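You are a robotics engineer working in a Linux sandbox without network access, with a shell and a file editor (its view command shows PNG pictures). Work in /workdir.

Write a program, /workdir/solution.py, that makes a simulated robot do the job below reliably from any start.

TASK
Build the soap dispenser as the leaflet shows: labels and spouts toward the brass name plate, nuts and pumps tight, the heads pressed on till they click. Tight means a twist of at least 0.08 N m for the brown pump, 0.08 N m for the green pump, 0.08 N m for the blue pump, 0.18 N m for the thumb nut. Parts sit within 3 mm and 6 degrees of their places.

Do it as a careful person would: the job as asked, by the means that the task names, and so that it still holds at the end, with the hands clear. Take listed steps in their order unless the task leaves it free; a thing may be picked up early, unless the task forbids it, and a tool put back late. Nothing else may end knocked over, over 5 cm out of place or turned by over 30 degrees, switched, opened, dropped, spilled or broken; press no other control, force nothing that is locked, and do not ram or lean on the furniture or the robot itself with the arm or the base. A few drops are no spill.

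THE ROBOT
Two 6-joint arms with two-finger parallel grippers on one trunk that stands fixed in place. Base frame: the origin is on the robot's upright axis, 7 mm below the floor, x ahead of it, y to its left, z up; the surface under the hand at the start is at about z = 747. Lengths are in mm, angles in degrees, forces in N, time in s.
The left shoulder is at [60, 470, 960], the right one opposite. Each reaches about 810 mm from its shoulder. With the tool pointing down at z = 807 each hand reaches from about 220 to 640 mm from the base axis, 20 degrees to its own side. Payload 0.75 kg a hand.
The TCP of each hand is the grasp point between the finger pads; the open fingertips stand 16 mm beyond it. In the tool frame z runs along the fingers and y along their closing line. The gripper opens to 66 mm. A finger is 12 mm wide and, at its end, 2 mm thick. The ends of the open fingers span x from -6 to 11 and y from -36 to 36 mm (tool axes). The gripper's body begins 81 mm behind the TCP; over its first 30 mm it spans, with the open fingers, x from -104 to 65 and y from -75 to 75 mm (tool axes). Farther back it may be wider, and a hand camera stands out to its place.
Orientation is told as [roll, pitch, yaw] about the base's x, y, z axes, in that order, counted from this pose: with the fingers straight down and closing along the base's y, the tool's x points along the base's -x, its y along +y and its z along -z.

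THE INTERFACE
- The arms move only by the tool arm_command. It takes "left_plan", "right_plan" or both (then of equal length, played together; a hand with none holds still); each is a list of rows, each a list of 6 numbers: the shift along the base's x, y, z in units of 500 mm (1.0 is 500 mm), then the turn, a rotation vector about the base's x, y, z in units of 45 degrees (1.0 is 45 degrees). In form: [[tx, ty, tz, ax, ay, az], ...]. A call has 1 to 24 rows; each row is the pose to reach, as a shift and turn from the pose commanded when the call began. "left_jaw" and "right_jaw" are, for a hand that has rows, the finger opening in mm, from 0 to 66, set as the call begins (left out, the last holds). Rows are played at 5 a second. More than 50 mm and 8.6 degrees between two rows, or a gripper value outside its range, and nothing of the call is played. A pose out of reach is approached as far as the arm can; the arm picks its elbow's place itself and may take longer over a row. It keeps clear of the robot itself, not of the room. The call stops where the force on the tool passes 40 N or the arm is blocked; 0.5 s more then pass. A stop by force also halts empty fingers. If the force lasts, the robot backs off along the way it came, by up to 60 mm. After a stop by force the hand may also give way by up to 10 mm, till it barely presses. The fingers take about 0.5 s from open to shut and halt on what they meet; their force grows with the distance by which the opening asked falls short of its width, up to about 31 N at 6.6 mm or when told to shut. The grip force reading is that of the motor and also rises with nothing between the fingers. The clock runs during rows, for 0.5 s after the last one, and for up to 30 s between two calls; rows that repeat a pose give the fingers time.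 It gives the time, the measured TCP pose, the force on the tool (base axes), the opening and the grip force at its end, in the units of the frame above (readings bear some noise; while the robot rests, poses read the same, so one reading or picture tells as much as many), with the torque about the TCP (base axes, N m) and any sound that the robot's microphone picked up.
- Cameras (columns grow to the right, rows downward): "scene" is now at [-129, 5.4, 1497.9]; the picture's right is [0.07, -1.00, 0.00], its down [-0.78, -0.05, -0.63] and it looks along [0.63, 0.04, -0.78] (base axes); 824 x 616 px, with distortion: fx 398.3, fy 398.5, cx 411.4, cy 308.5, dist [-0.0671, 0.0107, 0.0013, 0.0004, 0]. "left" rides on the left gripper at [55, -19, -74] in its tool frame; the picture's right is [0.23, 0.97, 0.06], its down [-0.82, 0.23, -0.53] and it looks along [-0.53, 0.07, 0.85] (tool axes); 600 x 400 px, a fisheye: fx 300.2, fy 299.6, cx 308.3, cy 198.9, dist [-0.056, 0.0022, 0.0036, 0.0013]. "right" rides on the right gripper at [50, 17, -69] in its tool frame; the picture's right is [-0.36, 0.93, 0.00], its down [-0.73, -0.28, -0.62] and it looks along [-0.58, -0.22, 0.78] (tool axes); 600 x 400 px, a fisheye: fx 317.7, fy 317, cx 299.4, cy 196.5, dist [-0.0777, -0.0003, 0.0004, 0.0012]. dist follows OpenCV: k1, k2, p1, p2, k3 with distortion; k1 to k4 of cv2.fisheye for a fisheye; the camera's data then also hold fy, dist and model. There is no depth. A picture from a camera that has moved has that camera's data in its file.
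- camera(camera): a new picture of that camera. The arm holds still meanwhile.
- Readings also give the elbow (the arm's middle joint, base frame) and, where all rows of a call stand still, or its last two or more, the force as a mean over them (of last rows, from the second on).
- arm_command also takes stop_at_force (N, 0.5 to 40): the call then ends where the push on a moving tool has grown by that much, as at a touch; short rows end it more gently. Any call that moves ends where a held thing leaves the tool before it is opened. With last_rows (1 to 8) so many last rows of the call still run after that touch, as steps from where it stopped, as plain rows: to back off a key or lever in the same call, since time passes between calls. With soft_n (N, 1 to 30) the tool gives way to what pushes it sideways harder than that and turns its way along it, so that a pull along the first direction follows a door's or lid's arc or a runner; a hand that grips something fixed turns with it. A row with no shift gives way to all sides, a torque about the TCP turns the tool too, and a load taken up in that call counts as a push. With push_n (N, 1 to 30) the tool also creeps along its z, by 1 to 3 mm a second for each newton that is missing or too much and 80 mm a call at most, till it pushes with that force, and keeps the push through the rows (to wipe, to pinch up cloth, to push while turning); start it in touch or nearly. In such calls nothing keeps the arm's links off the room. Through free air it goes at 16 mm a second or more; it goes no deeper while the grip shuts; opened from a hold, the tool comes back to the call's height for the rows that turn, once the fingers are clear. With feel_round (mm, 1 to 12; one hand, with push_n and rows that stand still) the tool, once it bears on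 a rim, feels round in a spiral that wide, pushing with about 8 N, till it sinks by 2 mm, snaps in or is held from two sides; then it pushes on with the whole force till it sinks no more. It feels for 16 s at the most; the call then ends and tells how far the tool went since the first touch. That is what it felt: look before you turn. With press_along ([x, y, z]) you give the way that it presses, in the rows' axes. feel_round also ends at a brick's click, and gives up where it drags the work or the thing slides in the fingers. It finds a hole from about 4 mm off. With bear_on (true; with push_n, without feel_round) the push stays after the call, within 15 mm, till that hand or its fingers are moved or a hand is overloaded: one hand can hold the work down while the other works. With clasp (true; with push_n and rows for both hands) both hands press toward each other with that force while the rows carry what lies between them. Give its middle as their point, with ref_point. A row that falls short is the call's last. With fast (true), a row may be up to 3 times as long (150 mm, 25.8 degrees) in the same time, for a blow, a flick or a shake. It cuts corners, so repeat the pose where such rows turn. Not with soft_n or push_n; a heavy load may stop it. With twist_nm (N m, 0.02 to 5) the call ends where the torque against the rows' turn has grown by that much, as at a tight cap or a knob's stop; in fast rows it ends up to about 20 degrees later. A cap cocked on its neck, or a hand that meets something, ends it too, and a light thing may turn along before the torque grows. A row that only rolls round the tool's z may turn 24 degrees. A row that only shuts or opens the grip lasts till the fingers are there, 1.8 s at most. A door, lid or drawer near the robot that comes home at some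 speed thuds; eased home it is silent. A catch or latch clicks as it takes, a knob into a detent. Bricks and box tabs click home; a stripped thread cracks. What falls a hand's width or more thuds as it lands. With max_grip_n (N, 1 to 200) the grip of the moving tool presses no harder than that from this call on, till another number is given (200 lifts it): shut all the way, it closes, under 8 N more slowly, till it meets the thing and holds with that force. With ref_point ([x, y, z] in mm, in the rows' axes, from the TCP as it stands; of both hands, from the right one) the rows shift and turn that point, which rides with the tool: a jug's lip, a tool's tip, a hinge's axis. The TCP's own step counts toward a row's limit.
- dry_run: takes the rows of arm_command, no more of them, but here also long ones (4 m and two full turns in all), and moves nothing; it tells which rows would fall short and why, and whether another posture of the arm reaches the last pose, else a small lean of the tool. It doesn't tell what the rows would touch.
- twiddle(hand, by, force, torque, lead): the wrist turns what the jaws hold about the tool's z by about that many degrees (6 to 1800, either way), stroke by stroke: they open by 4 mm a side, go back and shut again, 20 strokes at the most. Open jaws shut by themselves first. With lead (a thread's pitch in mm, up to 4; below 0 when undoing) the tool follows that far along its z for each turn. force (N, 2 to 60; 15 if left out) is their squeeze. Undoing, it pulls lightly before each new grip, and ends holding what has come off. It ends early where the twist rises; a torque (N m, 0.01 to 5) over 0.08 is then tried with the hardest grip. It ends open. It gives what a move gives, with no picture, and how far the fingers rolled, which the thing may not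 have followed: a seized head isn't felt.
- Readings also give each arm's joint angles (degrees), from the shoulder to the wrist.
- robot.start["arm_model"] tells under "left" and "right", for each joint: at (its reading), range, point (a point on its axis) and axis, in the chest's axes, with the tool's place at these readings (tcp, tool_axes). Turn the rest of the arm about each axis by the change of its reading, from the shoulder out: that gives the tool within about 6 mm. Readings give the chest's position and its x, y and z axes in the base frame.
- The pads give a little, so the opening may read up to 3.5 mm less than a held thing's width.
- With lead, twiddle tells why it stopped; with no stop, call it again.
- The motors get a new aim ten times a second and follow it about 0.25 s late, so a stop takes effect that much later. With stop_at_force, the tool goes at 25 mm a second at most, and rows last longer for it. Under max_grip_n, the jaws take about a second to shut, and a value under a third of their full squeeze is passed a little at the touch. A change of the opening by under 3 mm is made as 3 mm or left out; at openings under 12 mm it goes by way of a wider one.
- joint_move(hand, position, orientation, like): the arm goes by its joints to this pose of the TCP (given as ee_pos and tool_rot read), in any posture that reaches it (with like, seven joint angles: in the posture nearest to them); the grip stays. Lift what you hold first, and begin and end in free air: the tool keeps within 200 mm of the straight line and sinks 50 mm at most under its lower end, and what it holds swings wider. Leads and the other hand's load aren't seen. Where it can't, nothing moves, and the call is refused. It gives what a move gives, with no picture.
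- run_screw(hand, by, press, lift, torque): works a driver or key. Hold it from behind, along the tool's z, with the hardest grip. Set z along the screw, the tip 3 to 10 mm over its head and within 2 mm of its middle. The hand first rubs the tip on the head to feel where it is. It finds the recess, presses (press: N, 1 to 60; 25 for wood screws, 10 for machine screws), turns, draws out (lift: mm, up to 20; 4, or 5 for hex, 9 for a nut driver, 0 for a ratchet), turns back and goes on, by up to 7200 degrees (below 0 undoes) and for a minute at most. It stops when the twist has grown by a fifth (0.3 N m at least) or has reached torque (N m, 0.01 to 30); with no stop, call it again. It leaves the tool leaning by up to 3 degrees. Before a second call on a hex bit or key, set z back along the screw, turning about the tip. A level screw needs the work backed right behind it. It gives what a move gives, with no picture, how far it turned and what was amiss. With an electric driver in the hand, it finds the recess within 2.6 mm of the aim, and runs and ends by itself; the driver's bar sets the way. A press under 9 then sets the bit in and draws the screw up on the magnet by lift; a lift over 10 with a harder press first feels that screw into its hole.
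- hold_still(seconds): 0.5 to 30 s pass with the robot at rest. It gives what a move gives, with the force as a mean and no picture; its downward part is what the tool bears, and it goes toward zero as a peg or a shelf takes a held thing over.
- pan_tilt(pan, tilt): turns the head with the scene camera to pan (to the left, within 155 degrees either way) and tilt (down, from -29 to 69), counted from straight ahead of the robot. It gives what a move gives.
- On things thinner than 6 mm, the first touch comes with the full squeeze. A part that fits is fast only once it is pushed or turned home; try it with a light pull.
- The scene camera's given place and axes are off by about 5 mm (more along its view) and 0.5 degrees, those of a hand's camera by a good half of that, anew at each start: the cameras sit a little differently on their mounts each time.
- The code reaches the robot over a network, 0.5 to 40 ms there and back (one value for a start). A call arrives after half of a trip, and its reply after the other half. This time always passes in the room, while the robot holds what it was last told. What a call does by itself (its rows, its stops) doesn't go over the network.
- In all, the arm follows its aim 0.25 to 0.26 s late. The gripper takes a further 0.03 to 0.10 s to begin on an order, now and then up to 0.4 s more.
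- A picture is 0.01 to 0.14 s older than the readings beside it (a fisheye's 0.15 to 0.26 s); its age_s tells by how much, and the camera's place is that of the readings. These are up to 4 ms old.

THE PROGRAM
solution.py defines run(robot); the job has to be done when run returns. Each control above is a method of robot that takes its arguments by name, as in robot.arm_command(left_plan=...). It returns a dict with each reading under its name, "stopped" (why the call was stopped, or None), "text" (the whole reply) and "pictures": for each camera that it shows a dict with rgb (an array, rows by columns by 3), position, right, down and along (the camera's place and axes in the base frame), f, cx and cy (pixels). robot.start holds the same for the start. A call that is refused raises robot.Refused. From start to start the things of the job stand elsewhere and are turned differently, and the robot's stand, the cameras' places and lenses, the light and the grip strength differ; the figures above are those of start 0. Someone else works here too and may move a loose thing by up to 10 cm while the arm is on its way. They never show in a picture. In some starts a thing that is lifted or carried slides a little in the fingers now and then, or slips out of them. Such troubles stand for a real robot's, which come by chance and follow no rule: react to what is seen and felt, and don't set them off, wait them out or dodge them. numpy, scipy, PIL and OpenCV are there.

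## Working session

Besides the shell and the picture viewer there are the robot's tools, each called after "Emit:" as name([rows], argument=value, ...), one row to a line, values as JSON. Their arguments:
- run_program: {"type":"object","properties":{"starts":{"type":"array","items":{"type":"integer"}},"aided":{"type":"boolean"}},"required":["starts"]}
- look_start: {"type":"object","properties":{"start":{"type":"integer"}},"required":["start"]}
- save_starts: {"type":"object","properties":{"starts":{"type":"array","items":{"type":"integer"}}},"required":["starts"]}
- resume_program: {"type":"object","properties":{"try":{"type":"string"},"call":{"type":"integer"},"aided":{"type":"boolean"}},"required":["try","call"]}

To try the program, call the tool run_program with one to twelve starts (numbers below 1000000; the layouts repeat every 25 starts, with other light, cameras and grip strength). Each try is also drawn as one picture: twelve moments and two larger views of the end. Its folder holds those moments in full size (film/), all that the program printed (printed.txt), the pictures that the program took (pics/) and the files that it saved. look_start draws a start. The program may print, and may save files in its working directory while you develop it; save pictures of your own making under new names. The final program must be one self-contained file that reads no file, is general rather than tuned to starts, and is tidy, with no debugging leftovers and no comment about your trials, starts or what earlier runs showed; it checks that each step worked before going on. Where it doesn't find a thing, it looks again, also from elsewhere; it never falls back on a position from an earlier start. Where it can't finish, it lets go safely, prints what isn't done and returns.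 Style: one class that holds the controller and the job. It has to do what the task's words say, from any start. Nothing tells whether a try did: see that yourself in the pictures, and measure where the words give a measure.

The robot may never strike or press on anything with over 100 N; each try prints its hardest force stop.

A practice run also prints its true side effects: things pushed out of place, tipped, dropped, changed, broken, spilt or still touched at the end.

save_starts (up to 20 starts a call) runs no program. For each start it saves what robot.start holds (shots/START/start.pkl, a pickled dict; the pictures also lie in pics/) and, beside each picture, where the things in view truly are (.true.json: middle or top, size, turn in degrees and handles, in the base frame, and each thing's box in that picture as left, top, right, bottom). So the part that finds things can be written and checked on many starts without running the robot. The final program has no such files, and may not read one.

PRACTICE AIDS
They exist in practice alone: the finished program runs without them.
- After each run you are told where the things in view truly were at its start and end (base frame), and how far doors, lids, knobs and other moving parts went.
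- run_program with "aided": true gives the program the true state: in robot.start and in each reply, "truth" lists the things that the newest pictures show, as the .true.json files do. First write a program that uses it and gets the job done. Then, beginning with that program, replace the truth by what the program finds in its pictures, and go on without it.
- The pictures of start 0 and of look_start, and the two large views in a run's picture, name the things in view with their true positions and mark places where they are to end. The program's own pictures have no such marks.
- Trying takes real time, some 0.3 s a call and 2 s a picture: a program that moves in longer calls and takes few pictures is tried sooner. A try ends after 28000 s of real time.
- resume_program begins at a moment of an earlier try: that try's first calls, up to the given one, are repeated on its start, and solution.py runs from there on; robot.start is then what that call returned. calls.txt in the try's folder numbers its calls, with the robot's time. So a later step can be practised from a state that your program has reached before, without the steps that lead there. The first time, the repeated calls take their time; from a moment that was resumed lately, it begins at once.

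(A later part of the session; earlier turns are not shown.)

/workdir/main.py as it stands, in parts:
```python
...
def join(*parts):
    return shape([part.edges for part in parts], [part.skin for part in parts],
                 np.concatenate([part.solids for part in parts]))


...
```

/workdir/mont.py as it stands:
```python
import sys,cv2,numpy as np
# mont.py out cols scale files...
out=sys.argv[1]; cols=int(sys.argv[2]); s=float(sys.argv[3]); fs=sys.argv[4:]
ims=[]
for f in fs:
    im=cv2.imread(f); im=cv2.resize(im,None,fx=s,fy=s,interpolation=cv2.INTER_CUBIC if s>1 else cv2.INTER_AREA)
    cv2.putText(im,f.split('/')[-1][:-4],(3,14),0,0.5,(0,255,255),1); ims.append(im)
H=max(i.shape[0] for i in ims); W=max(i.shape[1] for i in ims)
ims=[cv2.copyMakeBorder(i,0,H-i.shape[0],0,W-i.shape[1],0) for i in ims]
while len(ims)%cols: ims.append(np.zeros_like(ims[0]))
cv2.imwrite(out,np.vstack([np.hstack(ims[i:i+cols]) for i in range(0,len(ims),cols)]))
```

```bash
cd /workdir && P=runs/061_start242/pics; python mont.py v/a.png 4 0.6 $P/010_left.png $P/013_left.png $P/015_left.png $P/021_left.png $P/027_left.png $P/031_left.png $P/145_left.png $P/148_left.png $P/150_left.png $P/161_left.png $P/163_left.png $P/167_left.png $P/174_left.png $P/176_left.png $P/178_left.png $P/186_left.png $P/188_left.png $P/192_left.png $P/194_left.png $P/204_left.png; sed -n 150,260p src/55_seeing.py; grep -n "def marking" -A25 src/30_vision.py
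```

```text
                ways = self.freedom(thing) / np.maximum(length(self.freedom(thing)), 1)[:, None]
                self.loosen(thing, (0.5 + 2 * abs(unit(ways) @ own)) * ways)
            elif surprise > 1 and stage < 3 and thing.paint != BLACK:
                self.note("odd", thing, int(20 * surprise))
                weights, force = weights / (2 * surprise), force / (2 * surprise)
            else:
                step = self.covariance @ matrix.T @ pull
                self.correct(step - offset)
                self.aim(view)
                offset = step
        link = matrix @ self.covariance
        self.covariance -= link.T @ (damping @ weights + weights @ damping.T) / 2 @ link
        self.screen(view)

    def judge(self, view, thing, sighting):
        """Notes how well a thing suits the picture, and which way its mark faces."""
        thing.fit = sighting.fit
        if sighting.fit <= GOOD_FIT and sighting.share > 0.6:
            thing.trust *= 0 if sighting.fit < POOR_FIT else 0.8 if thing.trust < SURE else 1
        if thing.upset and not thing.hand and sighting.share > 0.6:
            thing.trust = min(thing.trust, sighting.fit + 0.03)
        if sighting.fit > GOOD_FIT:
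            thing.trust = max(thing.trust, sighting.worth)
        if sighting.fit > GOOD_FIT and thing.mark and (thing.upset or not thing.round):
            thing.votes += [marking(view, thing, self.pose(thing) @ twin, self.screens(view, thing))
                            for twin in thing.twins]
            best = thing.votes.argmax()
            thing.pose, thing.votes = thing.pose @ thing.twins[best], np.roll(thing.votes, -best)

    def doubtful(self, thing):
        return not (thing.hand or thing.mounted) and thing.trust < SURE + 0.15 * bool(thing.upset)

    def seek(self, view, thing):
        """Searches for a thing in its usual stance. After an upset it may rest in any way, and
        after a bad one it may lean or hang, which takes several pictures to tell."""
        others = [other for other in without(self.known(), [thing, *self.riders(thing)])
                  if other.trust]
        blanked = blank(view, [(other.shape, self.pose(other), other.paint) for other in others
                               if other.paint in (thing.paint, *PAINTS[thing.paint][2])])
        thing.views.insert(0, blanked)
        screens = np.concatenate([self.deck] + [view.solids[other.name] for other in others])
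        taken = np.concatenate([self.deck] + [self.solids(other, -1) for other in others
                                              if other.trust > SURE])
        rests = thing.rests if thing.upset else thing.rests[:1]
        rests = self.table.pose @ (shift(np.outer((14, 0), Z)) if thing is self.bar else rests)
        finds = resting(blanked, thing, self.whole(thing), rests, screens, self.random)
        self.adopt(view, thing, finds, taken, False)
        if thing.upset > 1 and len(thing.views) > 2 and self.doubtful(thing):
            finds = tumbled(thing.views, thing, self.table.pose[2, 3],
                            np.concatenate([screens, *self.bar_rest]), self.random)
            self.adopt(view, thing, finds, taken, True)

    def adopt(self, view, thing, finds, taken, leaning):
        """Takes the best find that lies outside the taken room, if it beats the estimate."""
        body, before, best = self.whole(thing), thing.pose, None
        doubt = np.diag((5, 5, 6, 6, 6, 5) if thing.upset else (5, 5, 3, 1, 1, 5)) ** 2
        for pose in finds:
            overlap = np.mean(clearance(taken, carry(pose, thinned(body, 130).skin[:, :3])) < 0)
            sighting = fit_edges(thing.views[0], body, pose, pose, doubt, self.screens(view, thing))
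            sighting.worth *= 1 - 0.1 * leaning - 0.05 * (pose[2, 2] < thing.rests[0, 2, 2] - 0.5)
            self.note("seek", thing, pose, sighting.fit, sighting.share, sighting.worth, overlap,
                      slant(pose[:3, 2]) / 100, leaning / 100)
            if (sighting.fit * min(0.5 + sighting.share, 1) > GOOD_FIT + 0.05 * leaning
                    and sighting.share > 0.4 and overlap < 0.1
                    and sighting.worth > (best.worth if best else thing.trust + 0.04)):
                best, start = sighting, pose
                if best.fit > 0.7 + 0.1 * thing.upset:
                    break
        if best:
            tipped = 8 if leaning else 2 if thing.upset else 0.25
            aside, raised = 8 if leaning else 30, 8 if thing is self.bar else tipped
            self.assume(thing, start, (aside, aside, raised, tipped, tipped, 15), under=self.table)
            thing.votes[:] = 0
            self.absorb(view, thing, best)
            thing.pose = max(thing.pose @ thing.twins, key=lambda pose: pose[:, 0] @ before[:, 0])
            self.judge(view, thing, best)

    def note(self, *what):
        pass

277:def marking(view, thing, pose, screens):
278-    """Pixels that speak for the thing's mark at this pose; negative if against it.
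279-
280-    A label or plate is told by its paint, or by how its hue differs from the face around it.
281-    A hole is told by being darker.
282-    """
283-    skin = thing.shape.skin
284-    face = skin[skin[:, 3:6] @ unit(skin[skin[:, 7] == thing.mark, 3:6].sum(0)) > 0.99]
285-    face = visible(view, shape(skin=[face], solids=thing.shape.solids), pose, screens).skin
286-    mark, around = face[face[:, 7] == thing.mark], face[face[:, 7] == thing.paint]
287-    if len(mark) < np.sum(skin[:, 7] == thing.mark) / 2 or len(around) < 6:
288-        return 0
289-    seen = [np.median(tints(sample(view.image, project(view, carry(pose, part[:, :3])))), 0)
290-            for part in (mark, around)]
291-    expected = np.subtract(PAINTS[thing.mark][0], PAINTS[thing.paint][0]) * (1, 1, 0)
292-    expected = -Z if thing.mark == BLACK else expected
293-    contrast = (seen[0] - seen[1]) @ expected / (expected @ expected)
294-    area = footprint(mark, carry(invert(pose), view.pose[:3, 3])).sum() * view.focal.prod()
295-    return area * np.clip(4 * contrast - 1.2, colouring(view, shape(skin=[mark]), pose), 1)
296-
297-
298-def blank(view, bodies):
299-    """A copy of the view without the colour that these bodies account for."""
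300-    mask = np.zeros(view.image.shape[:2], np.uint8)
301-    for body, pose, paint in bodies:
302-        skin = body.skin[body.skin[:, 7] == paint]
```

View /workdir/v/a.png

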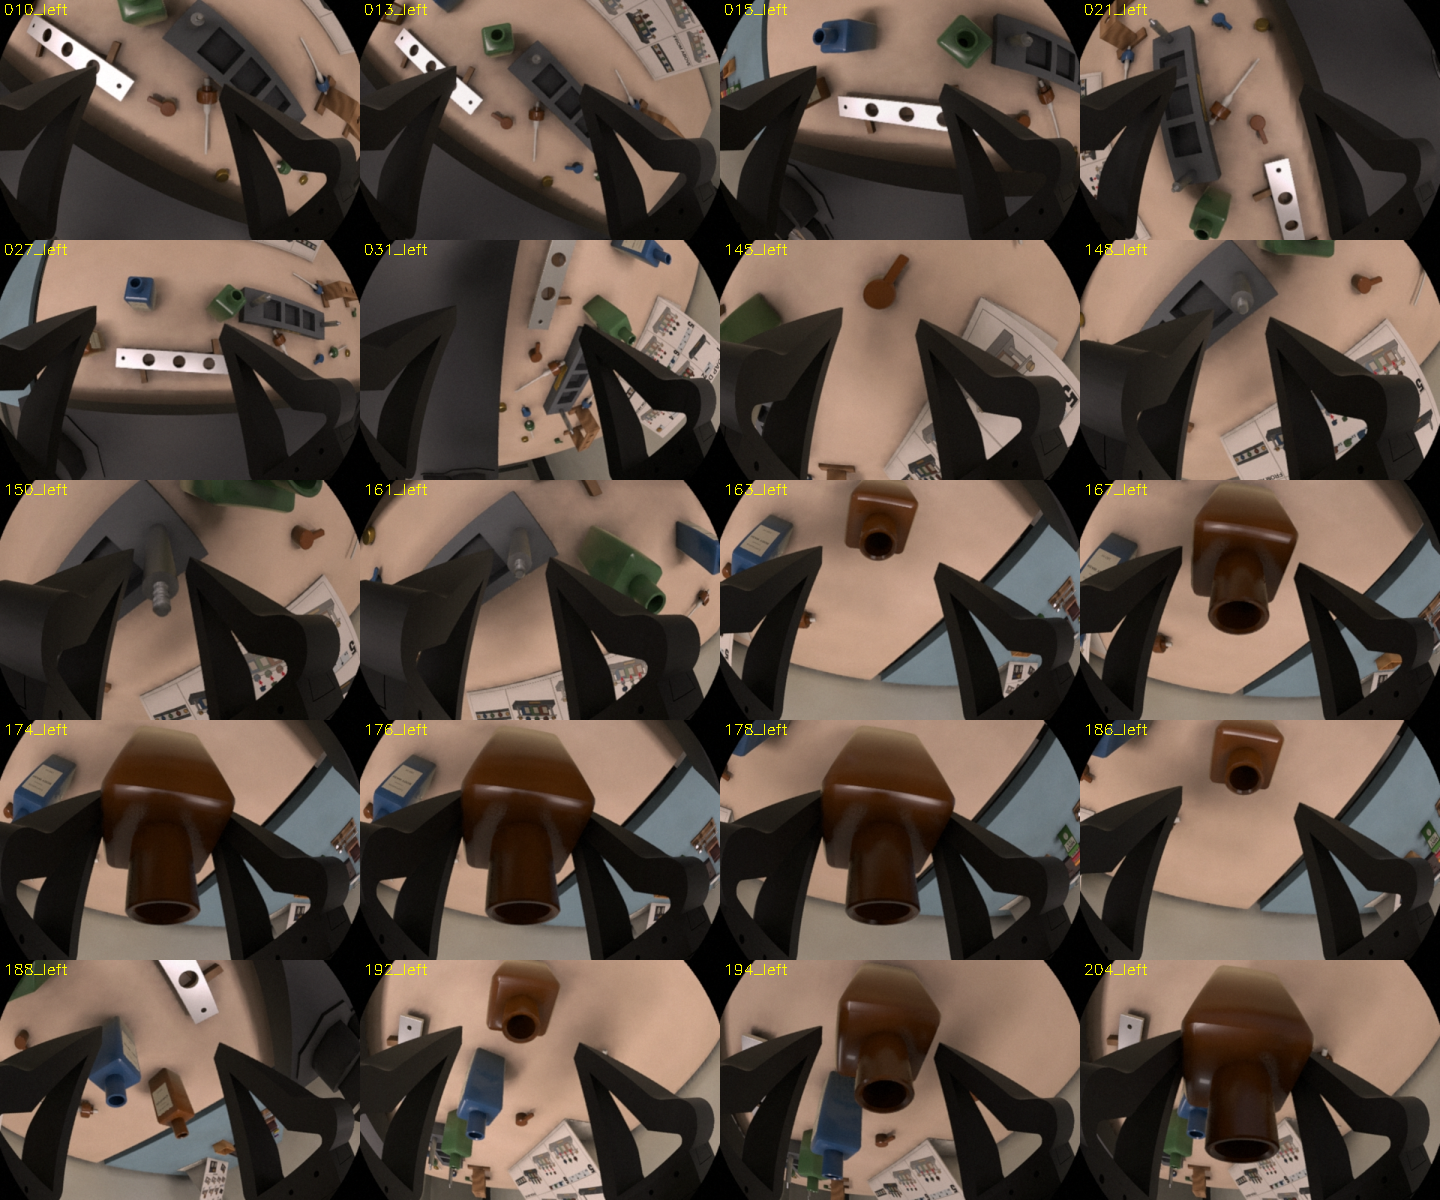

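```bash
cd /workdir; ls -d runs/*/looks.pkl | wc -l; ls -d runs/*/looks.pkl | cut -d/ -f2 | tr '\n' ' '; echo; cat mk.sh; ls dev | tr '\n' ' '; cat dev/wrap.py 2>/dev/null | head -80; grep -n "def footprint" -A8 src/*.py; grep -n "def colouring" -A14 src/*.py; grep -n "def examine" -A45 src/65_finding.py
```

```text
166
028_start0 030_start0 031_start0 031_start11 031_start12 031_start18 031_start19 031_start20 031_start21 031_start22 031_start23 031_start24 033_start0 034_start0 034_start11 034_start14 034_start20 034_start24 034_start3 035_start0 035_start1 035_start10 035_start11 035_start2 035_start3 035_start4 035_start5 035_start6 035_start7 035_start8 035_start9 036_start12 036_start13 036_start14 036_start15 036_start16 036_start17 036_start18 036_start19 036_start20 036_start21 036_start22 036_start23 037_start15 038_start22 039_start27 039_start28 039_start30 039_start31 039_start32 039_start33 039_start35 039_start41 039_start42 039_start47 039_start49 039_start61 043_start50 043_start51 043_start54 043_start59 043_start62 043_start63 043_start64 043_start65 043_start68 043_start69 043_start71 043_start73 044_start77 044_start78 044_start80 044_start81 044_start82 044_start83 044_start85 044_start86 044_start91 044_start92 044_start96 044_start97 045_start100 045_start101 045_start103 045_start107 045_start109 045_start113 045_start115 045_start118 045_start120 045_start124 047_start127 047_start128 047_start129 047_start130 047_start131 047_start132 047_start133 047_start135 047_start136 047_start137 047_start138 047_start139 048_start135 049_start140 049_start141 049_start142 049_start143 049_start144 049_start145 049_start146 049_start147 049_start148 049_start149 049_start150 049_start151 050_start144 051_start142 052_start145 053_start152 053_start153 053_start154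 053_start155 053_start156 053_start157 053_start158 053_start159 055_start163 055_start172 055_start173 055_start174 055_start176 055_start177 055_start178 055_start179 055_start180 055_start181 055_start182 057_start184 057_start193 057_start194 057_start195 057_start196 057_start197 057_start198 057_start199 057_start200 057_start201 058_start101 058_start129 058_start184 058_start194 058_start196 058_start197 058_start202 058_start203 060_start214 060_start215 060_start216 060_start218 060_start219 060_start220 060_start221 060_start222 060_start223 060_start234 
#!/bin/bash
# mk.sh experiment.py [checkpoint.pkl]
cd /workdir && ./build.sh && { sed '/^def run(robot):/,$d' main.py; cat dev/wrap.py; echo "RESUME = '$2'"; cat ex/common.py $1; } > solution.py && python -m py_compile solution.py
[ -n "$2" ] && python -c "import pickle;print('call',pickle.load(open('$2','rb'))[0])"
true
__pycache__ ba.py ba_g.py calls.py cams.pkl col.pkl col.py col2.py col3.pkl col3.py col4.py col5.py col6.pkl col6.py col7.py col8.py dims.py drop.py dry.py ed.py ff.py fin.json fin_out.json fit.py fr.py geo.py kin.py kin2.py mem.py mem2.py models.py moves.py nuts.pkl par.json plot.py rob.py shotcams.pkl synth.py t1.py t10.py t11.py t12.py t13.py t14.py t15.py t15b.py t16.py t17.py t18.py t19.py t2.py t20.py t21.py t22.py t23.py t24.py t25.py t26.py t27.py t28.py t29.py t3.py t30.py t31.py t32.py t33.py t34.py t35.py t36.py t37.py t38.py t39.py t4.py t40.py t41.py t42.py t43.py t44.py t45.py t46.py t47.py t48.py t49.py t5.py t50.py t51.py t52.py t53.py t54.py t55.py t6.py t60.py t61.py t62.py t63.py t64.py t65.py t7.py t70.py t71.py t72.py t73.py t74.py t75.py t76.py t8.py t80.py t81.py t82.py t83.py t84.py t85.py t86.py t87.py t88.py t89.py t9.py t90.py t91.py t92.py t93.py util.py wrap.py 

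# ---- development wrapper (not part of the final program)
import sys, pickle, time, os, traceback
sys.path.insert(0, '/workdir/dev')
np.set_printoptions(precision=1, suppress=True, linewidth=200)


LIMITS = [14, 3300]


class Counter:
    def __init__(s, robot, n=0):
        s.r, s.n, s.start, s.Refused, s.truth, s.log = robot, n, robot.start, robot.Refused, {}, []
        s.keep(robot.start)

    def keep(s, o):
        s.seen = o.get('truth', [])
        for t in s.seen:
            key = t['name']
            if 'nut' in key:
                old = [k for k in s.truth if 'nut' in k]
                old.sort(key=lambda k: length(np.subtract(s.truth[k]['centre'], t['centre'])))
                key = 'nut%d' % len(old) if not old or (len(old) < 2 and length(np.subtract(s.truth[old[0]]['centre'], t['centre'])) > 20) else old[0]
            s.truth[key] = t

    def __getattr__(s, name):
        if name.startswith('__'): raise AttributeError(name)
        def f(**k):
            o = getattr(s.r, name)(**k); s.n += 1; s.keep(o)
            s.log.append((s.n, name, {a: b for a, b in k.items()}, {a: b for a, b in o.items() if a != 'pictures'}))
            if o.get('stopped'): print(f'[{s.n}] {name} stopped:', o['stopped'])
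            snd = [l for l in o.get('text', '').split('\n') if 'sound' in l or 'heard' in l]
            if snd: print(f'[{s.n}]', *snd)
            return o
        return f


class Dev(Dispenser):
    def say(s, *a):
        print(f'[{s.robot.n}]', *[np.round(x, 1) if isinstance(x, (float, np.floating)) else x for x in a])

    def note(s, w, *a):
        import util
        if w == 'look':
            v = a[0]; nm = v.arm.name if v.arm else 'scene'
            os.makedirs('o', exist_ok=True)
            cv2.imwrite(f'o/{s.robot.n:04d}.jpg', util.overlay(s, v, 1.5), [cv2.IMWRITE_JPEG_QUALITY, 85])
            pickle.dump((s.robot.n, nm, v.pose, {t.name: s.pose(t) for t in s.known()}, [(s.tool(a), s.opening(a)) for a in s.arms], (v.arm.camera if v.arm else s.scene).tint, s.deck_contrast), open('looks.pkl', 'ab'))
            s.say(nm, ' '.join(f"{util.short(t)}{'?' * (not t.trust)}{t.fit * 100:.0f}" for t in s.known() if t.fit or not t.trust))
        elif w == 'seek':
            if a[2] > .4: s.say('  seek', a[0].name, a[1][:3, 3].round(), (100 * np.array(a[2:])).astype(int))
        elif w == 'begin':
            nm = util.short(a[0])[:-1]
            if not s.mishaps: s.say('BEGIN', a[0].name, 't', s.reading['t']); s.save(nm + 'x' * os.path.exists(nm + '.pkl'))
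        elif w == 'trouble':
            s.troubles = getattr(s, 'troubles', 0) + 1; assert s.troubles < LIMITS[0] and s.reading['t'] < LIMITS[1]
            s.say('TROUBLE', ' < '.join(f.name for f in traceback.extract_tb(sys.exc_info()[2])[:0:-1])); s.save(f'trouble{s.robot.n}')
        elif w == 'jump':
            s.say('  jump', a[0].name, np.array(a[2:]))
        else:
            s.say(w, *[x.name if hasattr(x, 'name') else x for x in a])
            t = a[0] if w == 'seated' else ([x.load for x in s.arms if x.load] + [None])[0] if w in ('sunk', 'pressed', 'line') else None
            if t and s.robot.truth: s.say('   truly', s.truly(t))

    def report(s):
        import util
        m, med, E = util.compare(s, list(s.robot.truth.values()))
        s.say('errors', m, 'median', med, ' '.join(f'{util.short(t)}{e}' for t, e in E if abs(e).max() > 2.5))

    def truly(s, t):
        import util
        T = list(s.robot.truth.values()); B = util.true_pose([u for u in T if 'base' in u['name']][0])
        B[:3, :3] = s.base.pose[:3, :3] if length(gap(B, s.base.pose)[3:]) < 1.5 else B[:3, :3]
        c = [u for u in T + s.robot.seen if util.kind_of(u['name']) == t.kind and util.colour_of(u['name']) in (None, t.paint)]
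        u = min(c, key=lambda u: length(util.true_pose(u)[:3, 3] - s.pose(t)[:3, 3]))
        g = gap(invert(B) @ util.true_pose(u), t.seat); m = {'nut': 1e-9, 'pump': 1e-9, 'bar': 180}.get(t.kind, 360)
        return np.r_[g[:3], u['tilt'], (g[5] + m / 2) % m - m / 2]

    def verdict(s):
src/30_vision.py:108:def footprint(skin, eye):
src/30_vision.py-109-    """The solid angle of each skin sample. Glancing faces mirror the room and count less."""
src/30_vision.py-110-    ray = eye - skin[:, :3]
src/30_vision.py-111-    facing = np.sum(unit(ray) * skin[:, 3:6], -1)
src/30_vision.py-112-    return skin[:, 6] * np.maximum(facing - 0.25, 0) / np.sum(ray ** 2, -1)
src/30_vision.py-113-
src/30_vision.py-114-
src/30_vision.py-115-def trace(view, edges, pose):
src/30_vision.py-116-    """Edge samples in the room and in the picture, with their normals and weights there."""
src/30_vision.py:205:def colouring(view, body, poses, paint=None):
src/30_vision.py-206-    """The mean evidence for the skin's own paints, or for another one."""
src/30_vision.py-207-    area = footprint(body.skin, carry(invert(poses), view.pose[:3, 3])[..., None, :])
src/30_vision.py-208-    where = cells(view, project(view, carry(poses, body.skin[:, :3])))
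src/30_vision.py-209-    evidence = view.paints[(paint or body.skin[:, 7].astype(int), *where)]
src/30_vision.py-210-    return np.sum(area * evidence, -1) / (area.sum(-1) + 1e-12)
src/30_vision.py-211-
src/30_vision.py-212-
src/30_vision.py-213-def climb(score, poses, jitter, random, own_axes=False):
src/30_vision.py-214-    """Improves the best of the poses by random steps, which the jitter matrix shapes."""
src/30_vision.py-215-    scores = score(poses)
src/30_vision.py-216-    for count, scale in zip((24, 16, 10, 6, 4, 3, 2, 2, 1), np.geomspace(1, 0.08, 9)):
src/30_vision.py-217-        poses = poses[np.argsort(-scores)[:count]]
src/30_vision.py-218-        steps = random.normal(0, scale, (len(poses), 12 + 80 // count, 6)) @ jitter
src/30_vision.py-219-        steps[:, 0] = 0
61:    def examine(self, thing, paints=range(BLUE + 1)):
62-        """Takes a close look at a thing, or at its faces with these paints."""
63-        skin = moved(thing.shape, self.pose(thing)).skin
64-        skin = thinned(shape(skin=[skin[np.isin(skin[:, 7], paints)]]), 150).skin
65-        size = length(np.ptp(skin[:, :3], axis=0))
66-        self.inspect(skin[:, :3] + 2 * skin[:, 3:6], skin[:, 3:6], skin[:, 6],
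67-                     distance=(130 + size / 2, 280 + size / 2))
68-
69-    def find(self, thing):
70-        """Looks for a thing till it is beyond doubt: where it was, then ever farther off and
71-        in ever stranger stances."""
72-        if thing.found and not thing.trust:
73-            self.unseen[:] = 1
74-        for attempt in range(24):
75-            thing.range = RANGE + 40 * attempt
76-            if thing.trust > SURE - attempt / 200:
77-                break
78-            if thing.mounted and attempt > 3:
79-                self.lose(thing)
80-            thing.upset = max(thing.upset, min(attempt // (2 if thing.found else 8), 2))
81-            if thing.trust and attempt % 3 < 2:
82-                self.examine(thing)
83-            elif attempt % 6 == 2:
84-                self.overview()
85-            else:
86-                centre = thing.pose[:2, 3] if thing.found else (420, 0)
87-                radius = 100 + 40 * attempt if thing.found else 600
88-                self.scan(np.exp(-(length(self.cells[:, :2] - centre) / radius) ** 2))
89-        else:
90-            raise LookupError(f"the {thing.name} is nowhere to be seen")
91-        if thing.round and abs(thing.pose[2, 2]) < 0.9:
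92-            thing.pose = thing.pose @ turn(Z, heading(-thing.pose[2]))
93-
94-    def read_mark(self, thing):
95-        """Finds a thing and its mark, and tells whether it is sure which way round it is."""
96-        for attempt in range(7):
97-            self.find(thing)
98-            lead = thing.votes[0] - thing.votes[1:].max(initial=0 if attempt < 3 else -np.inf)
99-            matters = thing.upset if thing.round else slant(thing.pose[:3, 2]) < 30
100-            if not (thing.mark and matters) or lead > (20 if thing.round else 300):
101-                return True
102-            self.examine(thing, [thing.mark] + [thing.paint] * thing.round)
103-        return False
```

View /workdir/runs/061_start240/film.png

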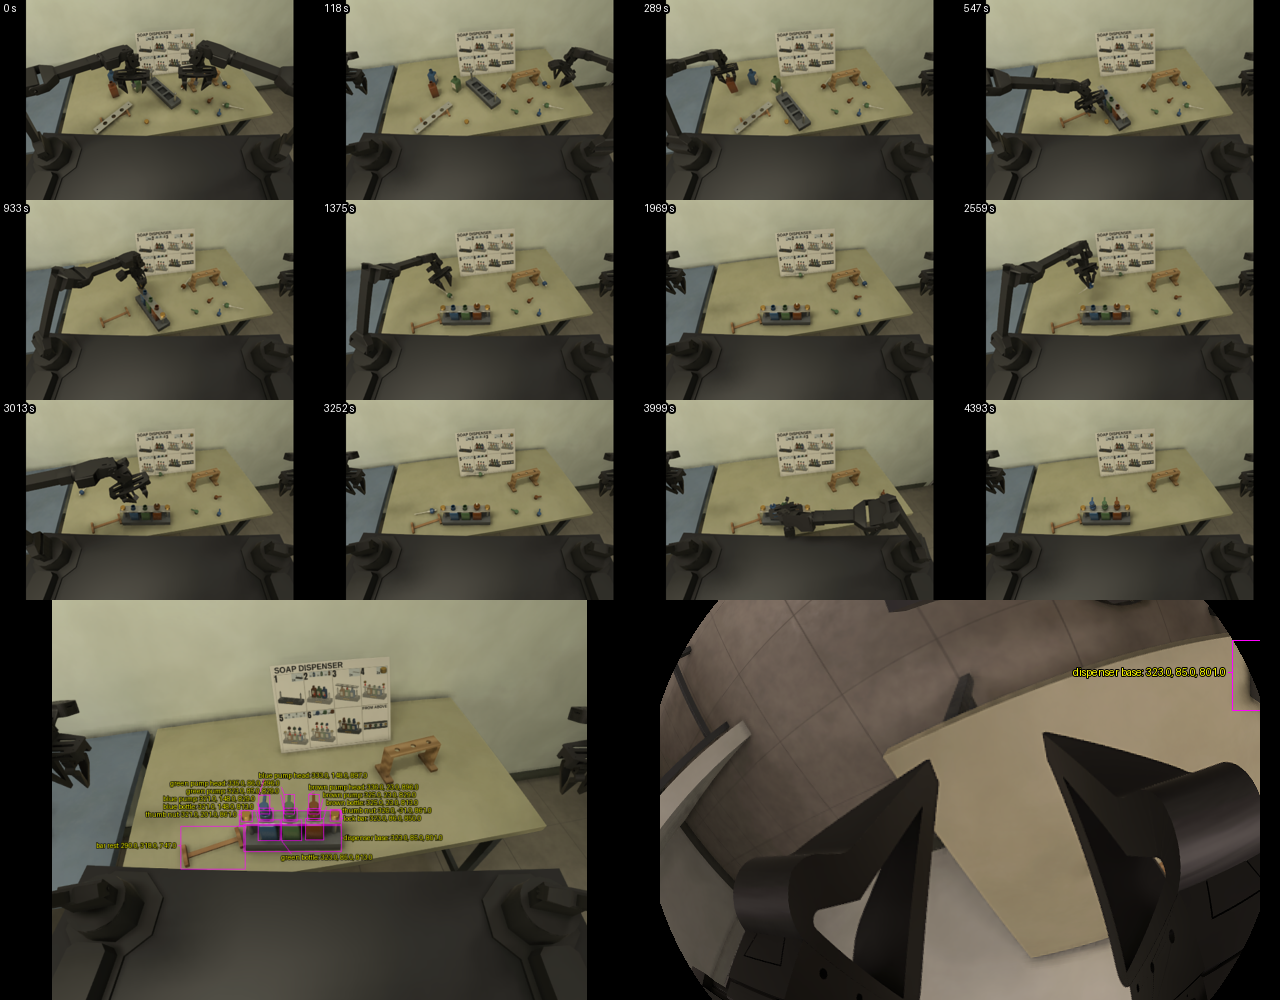

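```bash
cd /workdir && cat > pc.py <<'E'
import sys,glob,os,subprocess
run,a,b,step=sys.argv[1],float(sys.argv[2]),float(sys.argv[3]),int(sys.argv[4])
C=[l.split() for l in open(f'runs/{run}/calls.txt')]; cams=[(int(c[0]),float(c[1])) for c in C if c[3]=='camera']
P=sorted([f for f in glob.glob(f'runs/{run}/pics/*.png') if '/000_' not in f],key=lambda f:int(os.path.basename(f).split('_')[0]))[-len(cams):]
S=[(n,t,p) for (n,t),p in zip(cams,P) if a<=t<=b][::step]
print(' '.join(f'{n}@{t:.0f}:{os.path.basename(p)[:-4]}' for n,t,p in S))
subprocess.run(['python','mont.py','v/a.png',sys.argv[5] if len(sys.argv)>5 else '6',sys.argv[6] if len(sys.argv)>6 else '0.45']+[p for _,_,p in S])
E
python pc.py 061_start240 880 1420 3
```

```text
582@886:634_left 603@933:656_left 628@980:681_left 643@1005:697_right 650@1015:704_right 655@1020:709_right 661@1026:715_right 667@1031:721_right 672@1035:726_right 678@1040:733_right 689@1057:744_right 717@1105:773_right 731@1127:787_right 737@1136:793_right 743@1142:799_right 748@1147:804_right 754@1154:811_right 759@1159:816_right 767@1169:824_right 784@1198:841_left 790@1210:847_left 796@1220:854_left 802@1237:860_scene 820@1264:878_right 826@1273:884_right 832@1280:890_right 837@1285:895_right 843@1292:901_right 849@1297:907_right 854@1302:912_right 867@1325:926_left 877@1340:936_left 883@1351:942_left 889@1365:948_left 898@1381:958_left 917@1403:977_left
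```

View /workdir/v/a.png

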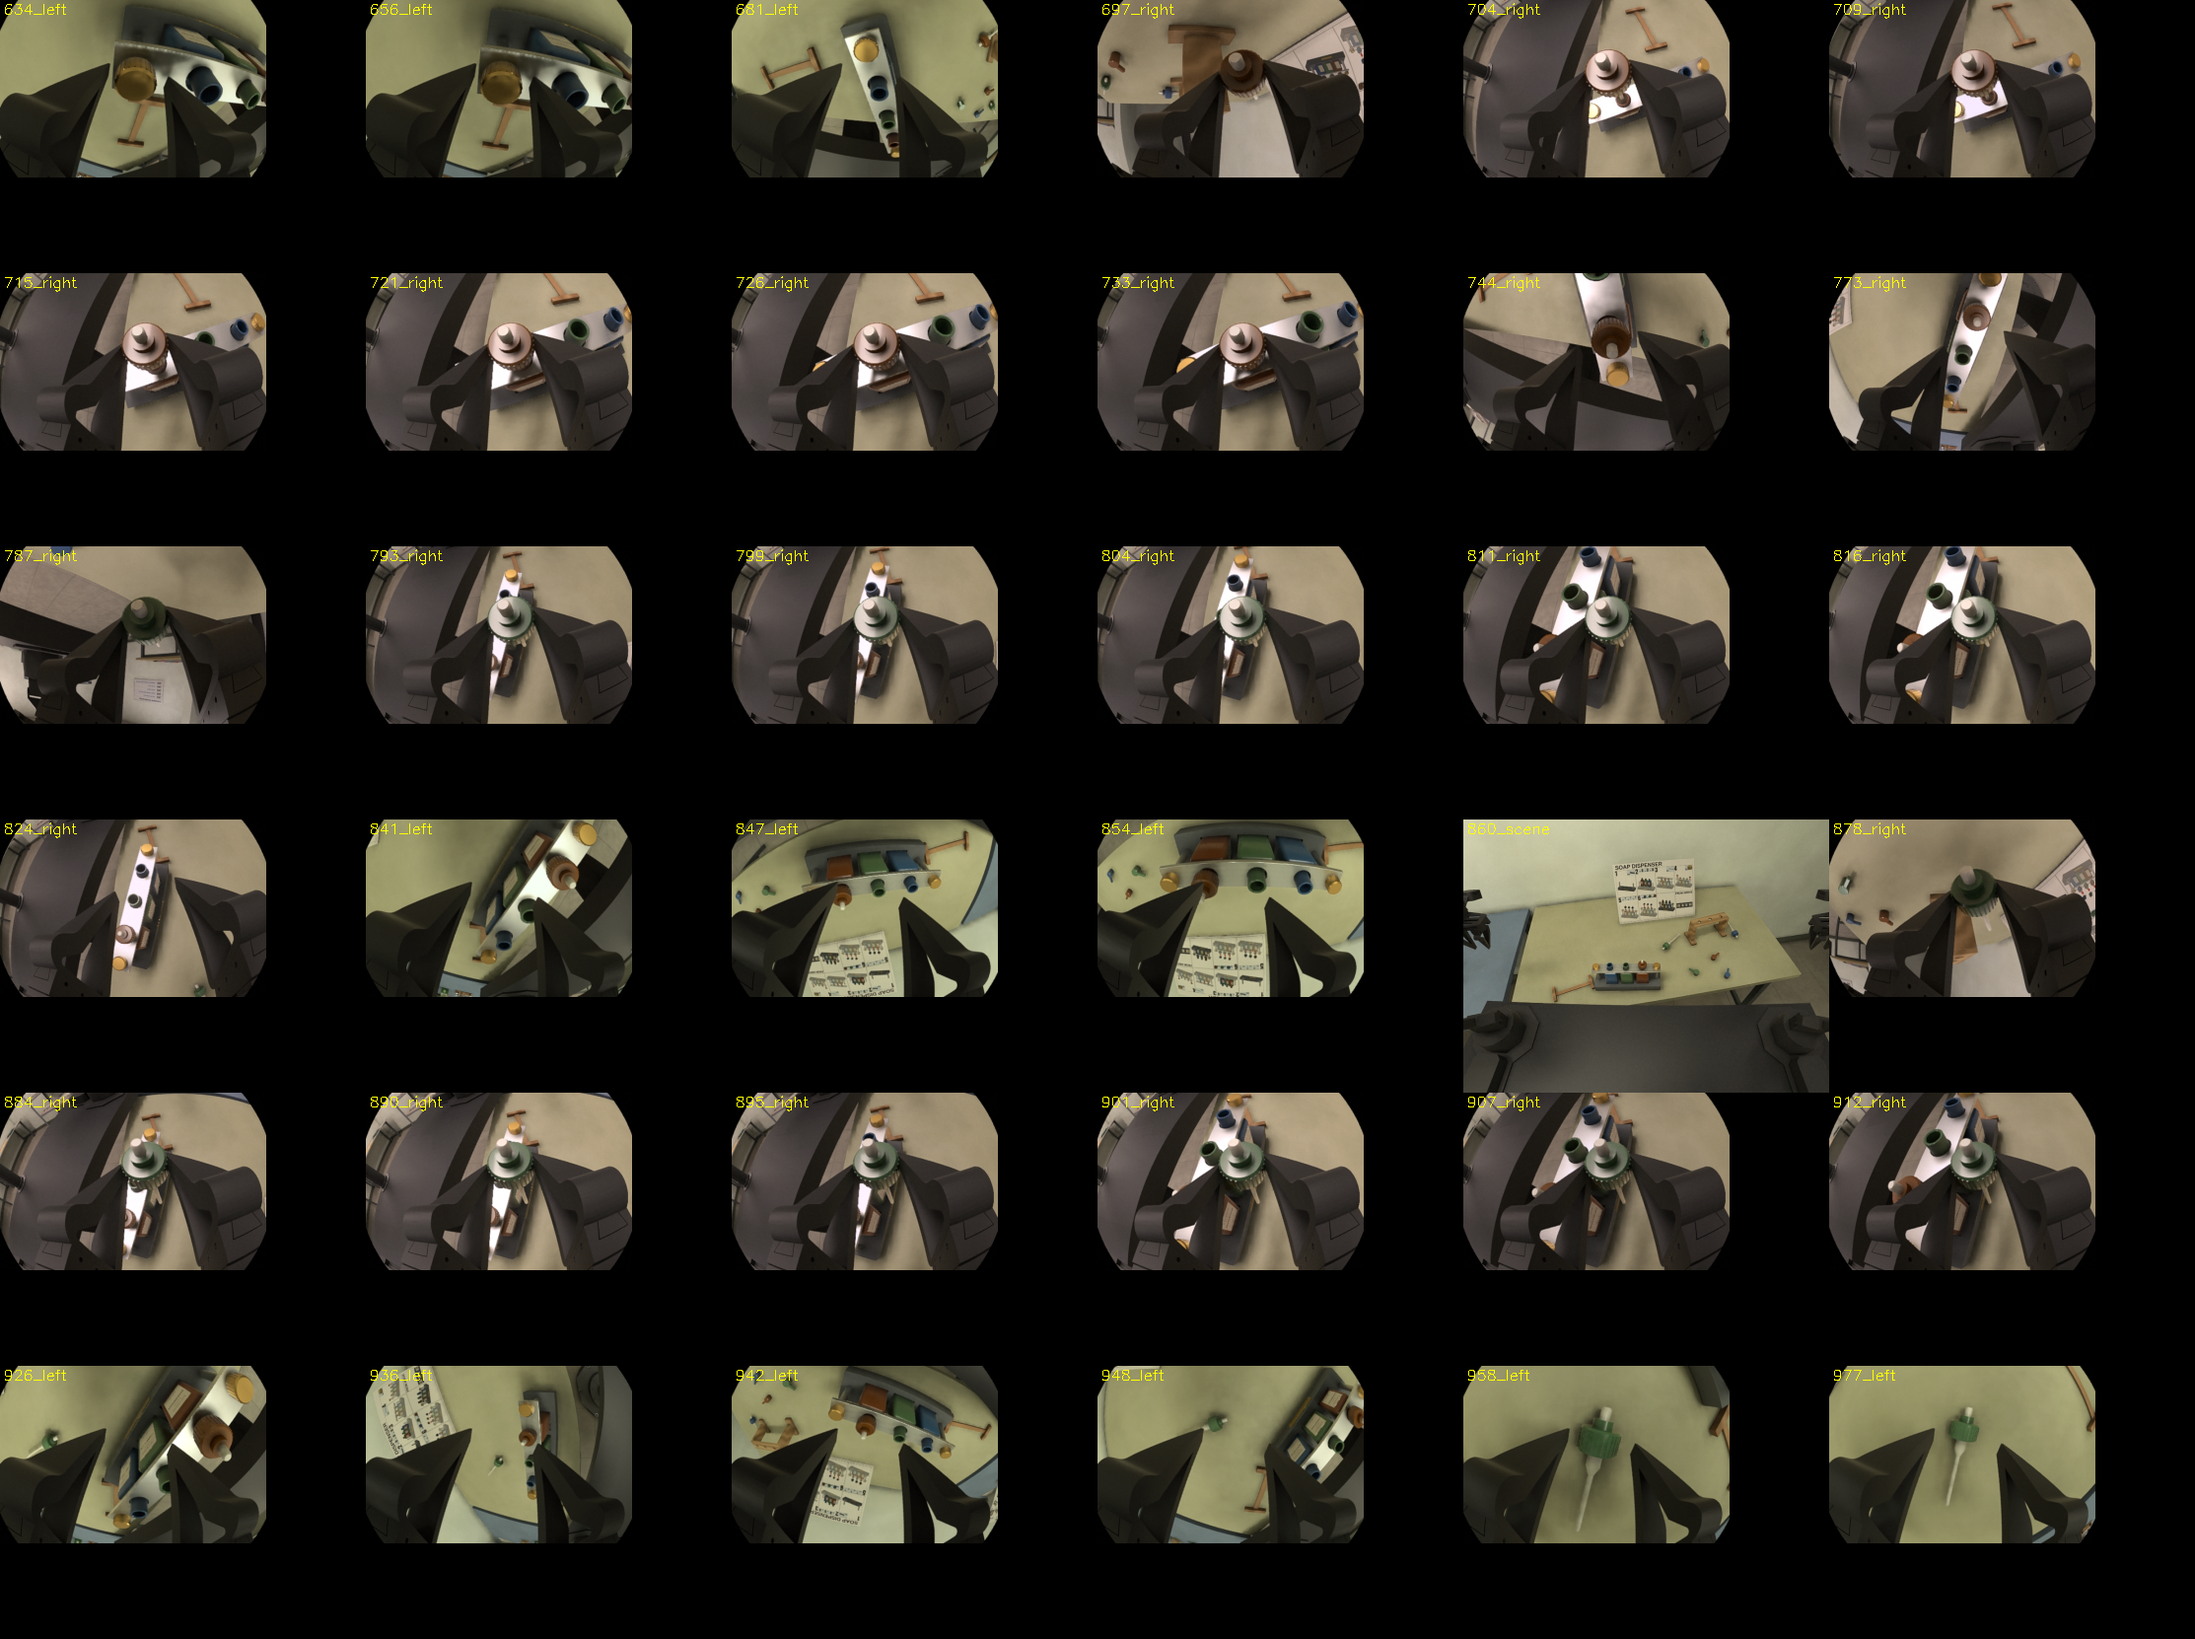

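```bash
cd /workdir && python pc.py 061_start240 1036 1135 1 4 0.7; awk '$2>1036 && $2<1110 {printf "%s@%s%s ", $1,$2,($4=="camera"?"C":"")}' runs/061_start240/calls.txt; echo; grep -n "def roll" -A32 src/60_moving.py; grep -n "def push" -A22 src/60_moving.py; grep -n "def jaw" -A14 src/*.py; grep -n "def confirm" -A22 src/*.py
```

```text
674@1036:729_right 676@1038:731_right 678@1040:733_right 682@1046:737_right 684@1050:739_right 689@1057:744_right 697@1074:752_right 705@1090:760_right 717@1105:773_right 721@1117:777_right 723@1118:779_right 731@1127:787_right 734@1132:790_right 735@1133:791_right
673@1036.4 674@1036.4C 675@1037.9 676@1037.9C 677@1039.5 678@1039.5C 679@1041.2 680@1043.4 681@1046.3 682@1046.3C 683@1049.8 684@1049.8C 685@1052.0 686@1052.9 687@1053.8 688@1056.7 689@1056.7C 690@1059.2 691@1060.3 692@1061.6 693@1062.9 694@1068.2 695@1070.0 696@1073.5 697@1073.5C 698@1075.5 699@1076.7 700@1078.0 701@1079.3 702@1084.6 703@1086.3 704@1090.0 705@1090.0C 706@1092.2 707@1093.5 708@1096.1 709@1097.0 710@1098.0 711@1098.8 712@1099.8 713@1100.7 714@1101.6 715@1102.7 716@1104.6 717@1104.6C 718@1109.7 
58:    def roll(self, arm, angle, pace=23, pitch=0, **options):
59-        """Turns the wrist alone to an angle, following a thread. Tells whether it was stopped."""
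60-        start, by = commanded(arm.joints, arm.lag), angle - arm.joints[5] - arm.lag[5]
61-        step = np.r_[start[:3, 2] * pitch / 360, start[:3, 2]] * by
62-        aim = inverse(nudge(start, step)) - friction(arm.joints)[1]
63-        steps = np.linspace(0 * step, step, int(abs(by) / pace) + 2)[1:]
64-        return self.send(arm, steps, aim, **options)
65-
66-    def swing(self, arm, path, jaw=None):
67-        """Runs a path through free air. What the joints fall short shows their friction."""
68-        before = arm.lag / self.band(arm, arm.joints)
69-        if arm.load and self.empty(arm):
70-            raise RuntimeError(f"the {arm.load.name} has slipped out of the fingers")
71-        if self.play(arm, path, jaw):
72-            raise RuntimeError(f"the {arm.name} arm was stopped: {self.reading['stopped']}")
73-        if self.bearing(arm) > 15:
74-            raise RuntimeError(f"the {arm.name} hand has come down on something")
75-        band, short = self.band(arm, arm.joints), path[-1] - arm.joints
76-        change = (arm.lag - short) / band - np.clip(before, -1, 1)
77-        if length(path[-1] - path[0]) < 15 and abs(before[1]) < 1.5:
78-            learnt = 0.5 * short * change / (change ** 2 + 1) / np.maximum(band, 0.5)
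79-            arm.stiction = np.clip(arm.stiction * np.exp(np.clip(learnt, -0.2, 0.2)), 0.6, 2.2)
80-        arm.lag = np.clip(arm.lag, -band, band)
81-
82-    def stay(self, arm, rows=1, **options):
83-        """Holds the commanded pose, while the fingers or a push do their work."""
84-        options[f"{arm.name}_plan"] = [[0.0] * 6] * rows
85-        return self.call("arm_command", **options)
86-
87-    def jaw(self, arm, opening, **options):
88-        self.stay(arm, 3, **{f"{arm.name}_jaw": float(opening)}, **options)
89-
90-    def push(self, arm, joints, force):
90:    def push(self, arm, joints, force):
91-        self.play(arm, [joints] * 3, force=-Z * force)
92-
93-    def line(self, arm, goal, pace=20, excess=8):
94-        """A straight path to a tool pose, with so many mm to a row."""
95-        step = gap(goal, self.tool(arm))
96-        count = int(np.clip(max(length(step[:3]) / pace, length(step[3:]) / 5) + 1, 1, 20))
97-        path = self.solve(arm, nudge(self.tool(arm), np.linspace(0 * step, step, count + 1)[1:]))
98-        if headroom(path).min() < -excess:
99-            raise RuntimeError(f"the {arm.name} hand can't reach its goal")
100-        return path
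101-
102-    def glide(self, arm, goal, pace=20):
103-        self.swing(arm, self.line(arm, goal, pace))
104-
105-    def trim(self, arm, goal, tip=ROOM):
106-        """Corrects a small sideways miss of a point of the tool without the sticky shoulder."""
107-        joints, weights = arm.joints + arm.bias, np.array([1, 1, 0.2, 0.7, 0.7, 1.5])
108-        here = self.tool(arm) @ tip
109-        rates = leverage(arm.root.pose, forward(joints)[2], here[:3, 3]) @ jacobian(joints)
110-        rates = rates * weights[:, None] * (1, 0, 1, 1, 1, 1)
111-        step = np.linalg.solve(rates.T @ rates + 0.3 * np.eye(6),
112-                               rates.T @ (gap(goal @ tip, here) * weights))
src/60_moving.py:87:    def jaw(self, arm, opening, **options):
src/60_moving.py-88-        self.stay(arm, 3, **{f"{arm.name}_jaw": float(opening)}, **options)
src/60_moving.py-89-
src/60_moving.py-90-    def push(self, arm, joints, force):
src/60_moving.py-91-        self.play(arm, [joints] * 3, force=-Z * force)
src/60_moving.py-92-
src/60_moving.py-93-    def line(self, arm, goal, pace=20, excess=8):
src/60_moving.py-94-        """A straight path to a tool pose, with so many mm to a row."""
src/60_moving.py-95-        step = gap(goal, self.tool(arm))
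src/60_moving.py-96-        count = int(np.clip(max(length(step[:3]) / pace, length(step[3:]) / 5) + 1, 1, 20))
src/60_moving.py-97-        path = self.solve(arm, nudge(self.tool(arm), np.linspace(0 * step, step, count + 1)[1:]))
src/60_moving.py-98-        if headroom(path).min() < -excess:
src/60_moving.py-99-            raise RuntimeError(f"the {arm.name} hand can't reach its goal")
src/60_moving.py-100-        return path
src/60_moving.py-101-
src/70_handling.py:191:    def confirm(self, arm, thing, planned):
src/70_handling.py-192-        """Looks whether a thing still is where a move was planned for."""
src/70_handling.py-193-        self.look(arm)
src/70_handling.py-194-        if not thing.trust or max(departure(thing, self.pose(thing), planned)) > 15:
src/70_handling.py-195-            raise RuntimeError(f"the {thing.name} isn't where it was")
src/70_handling.py-196-
src/70_handling.py-197-    def shut(self, arm, thing):
src/70_handling.py-198-        self.jaw(arm, 0)
src/70_handling.py-199-        thing.views = []
src/70_handling.py-200-        if abs(self.opening(arm) + 1 - arm.grip.width) > arm.grip.leeway:
src/70_handling.py-201-            thing.trust, thing.fit, thing.upset = 0, 0, max(thing.upset, 1)
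src/70_handling.py-202-            raise RuntimeError(f"the grip missed the {thing.name}")
src/70_handling.py-203-
src/70_handling.py-204-    def grasp(self, thing, move):
src/70_handling.py-205-        """Closes a hand on a thing, and tells the thing's pose in it."""
src/70_handling.py-206-        arm, grip, shifts, planned = move.arm, move.grip, move.way_in.shifts, self.pose(thing)
src/70_handling.py-207-        self.note("move", thing, arm, move.cost, move.goal[:3, 3], grip.width,
src/70_handling.py-208-                  slant(-(planned @ grip.pose)[:3, 2]), shifts[-1])
src/70_handling.py-209-        arm.grip = grip
src/70_handling.py-210-        self.travel(arm, self.solve(arm, shift(shifts[-1]) @ planned @ grip.pose), grip.jaw)
src/70_handling.py-211-        self.confirm(arm, thing, planned)
src/70_handling.py-212-        path = self.solve(arm, shift(shifts) @ self.pose(thing) @ grip.pose)
src/70_handling.py-213-        if self.room(arm, path, self.balls(arm), self.obstacles(thing)[1:]).min() < -4:
```

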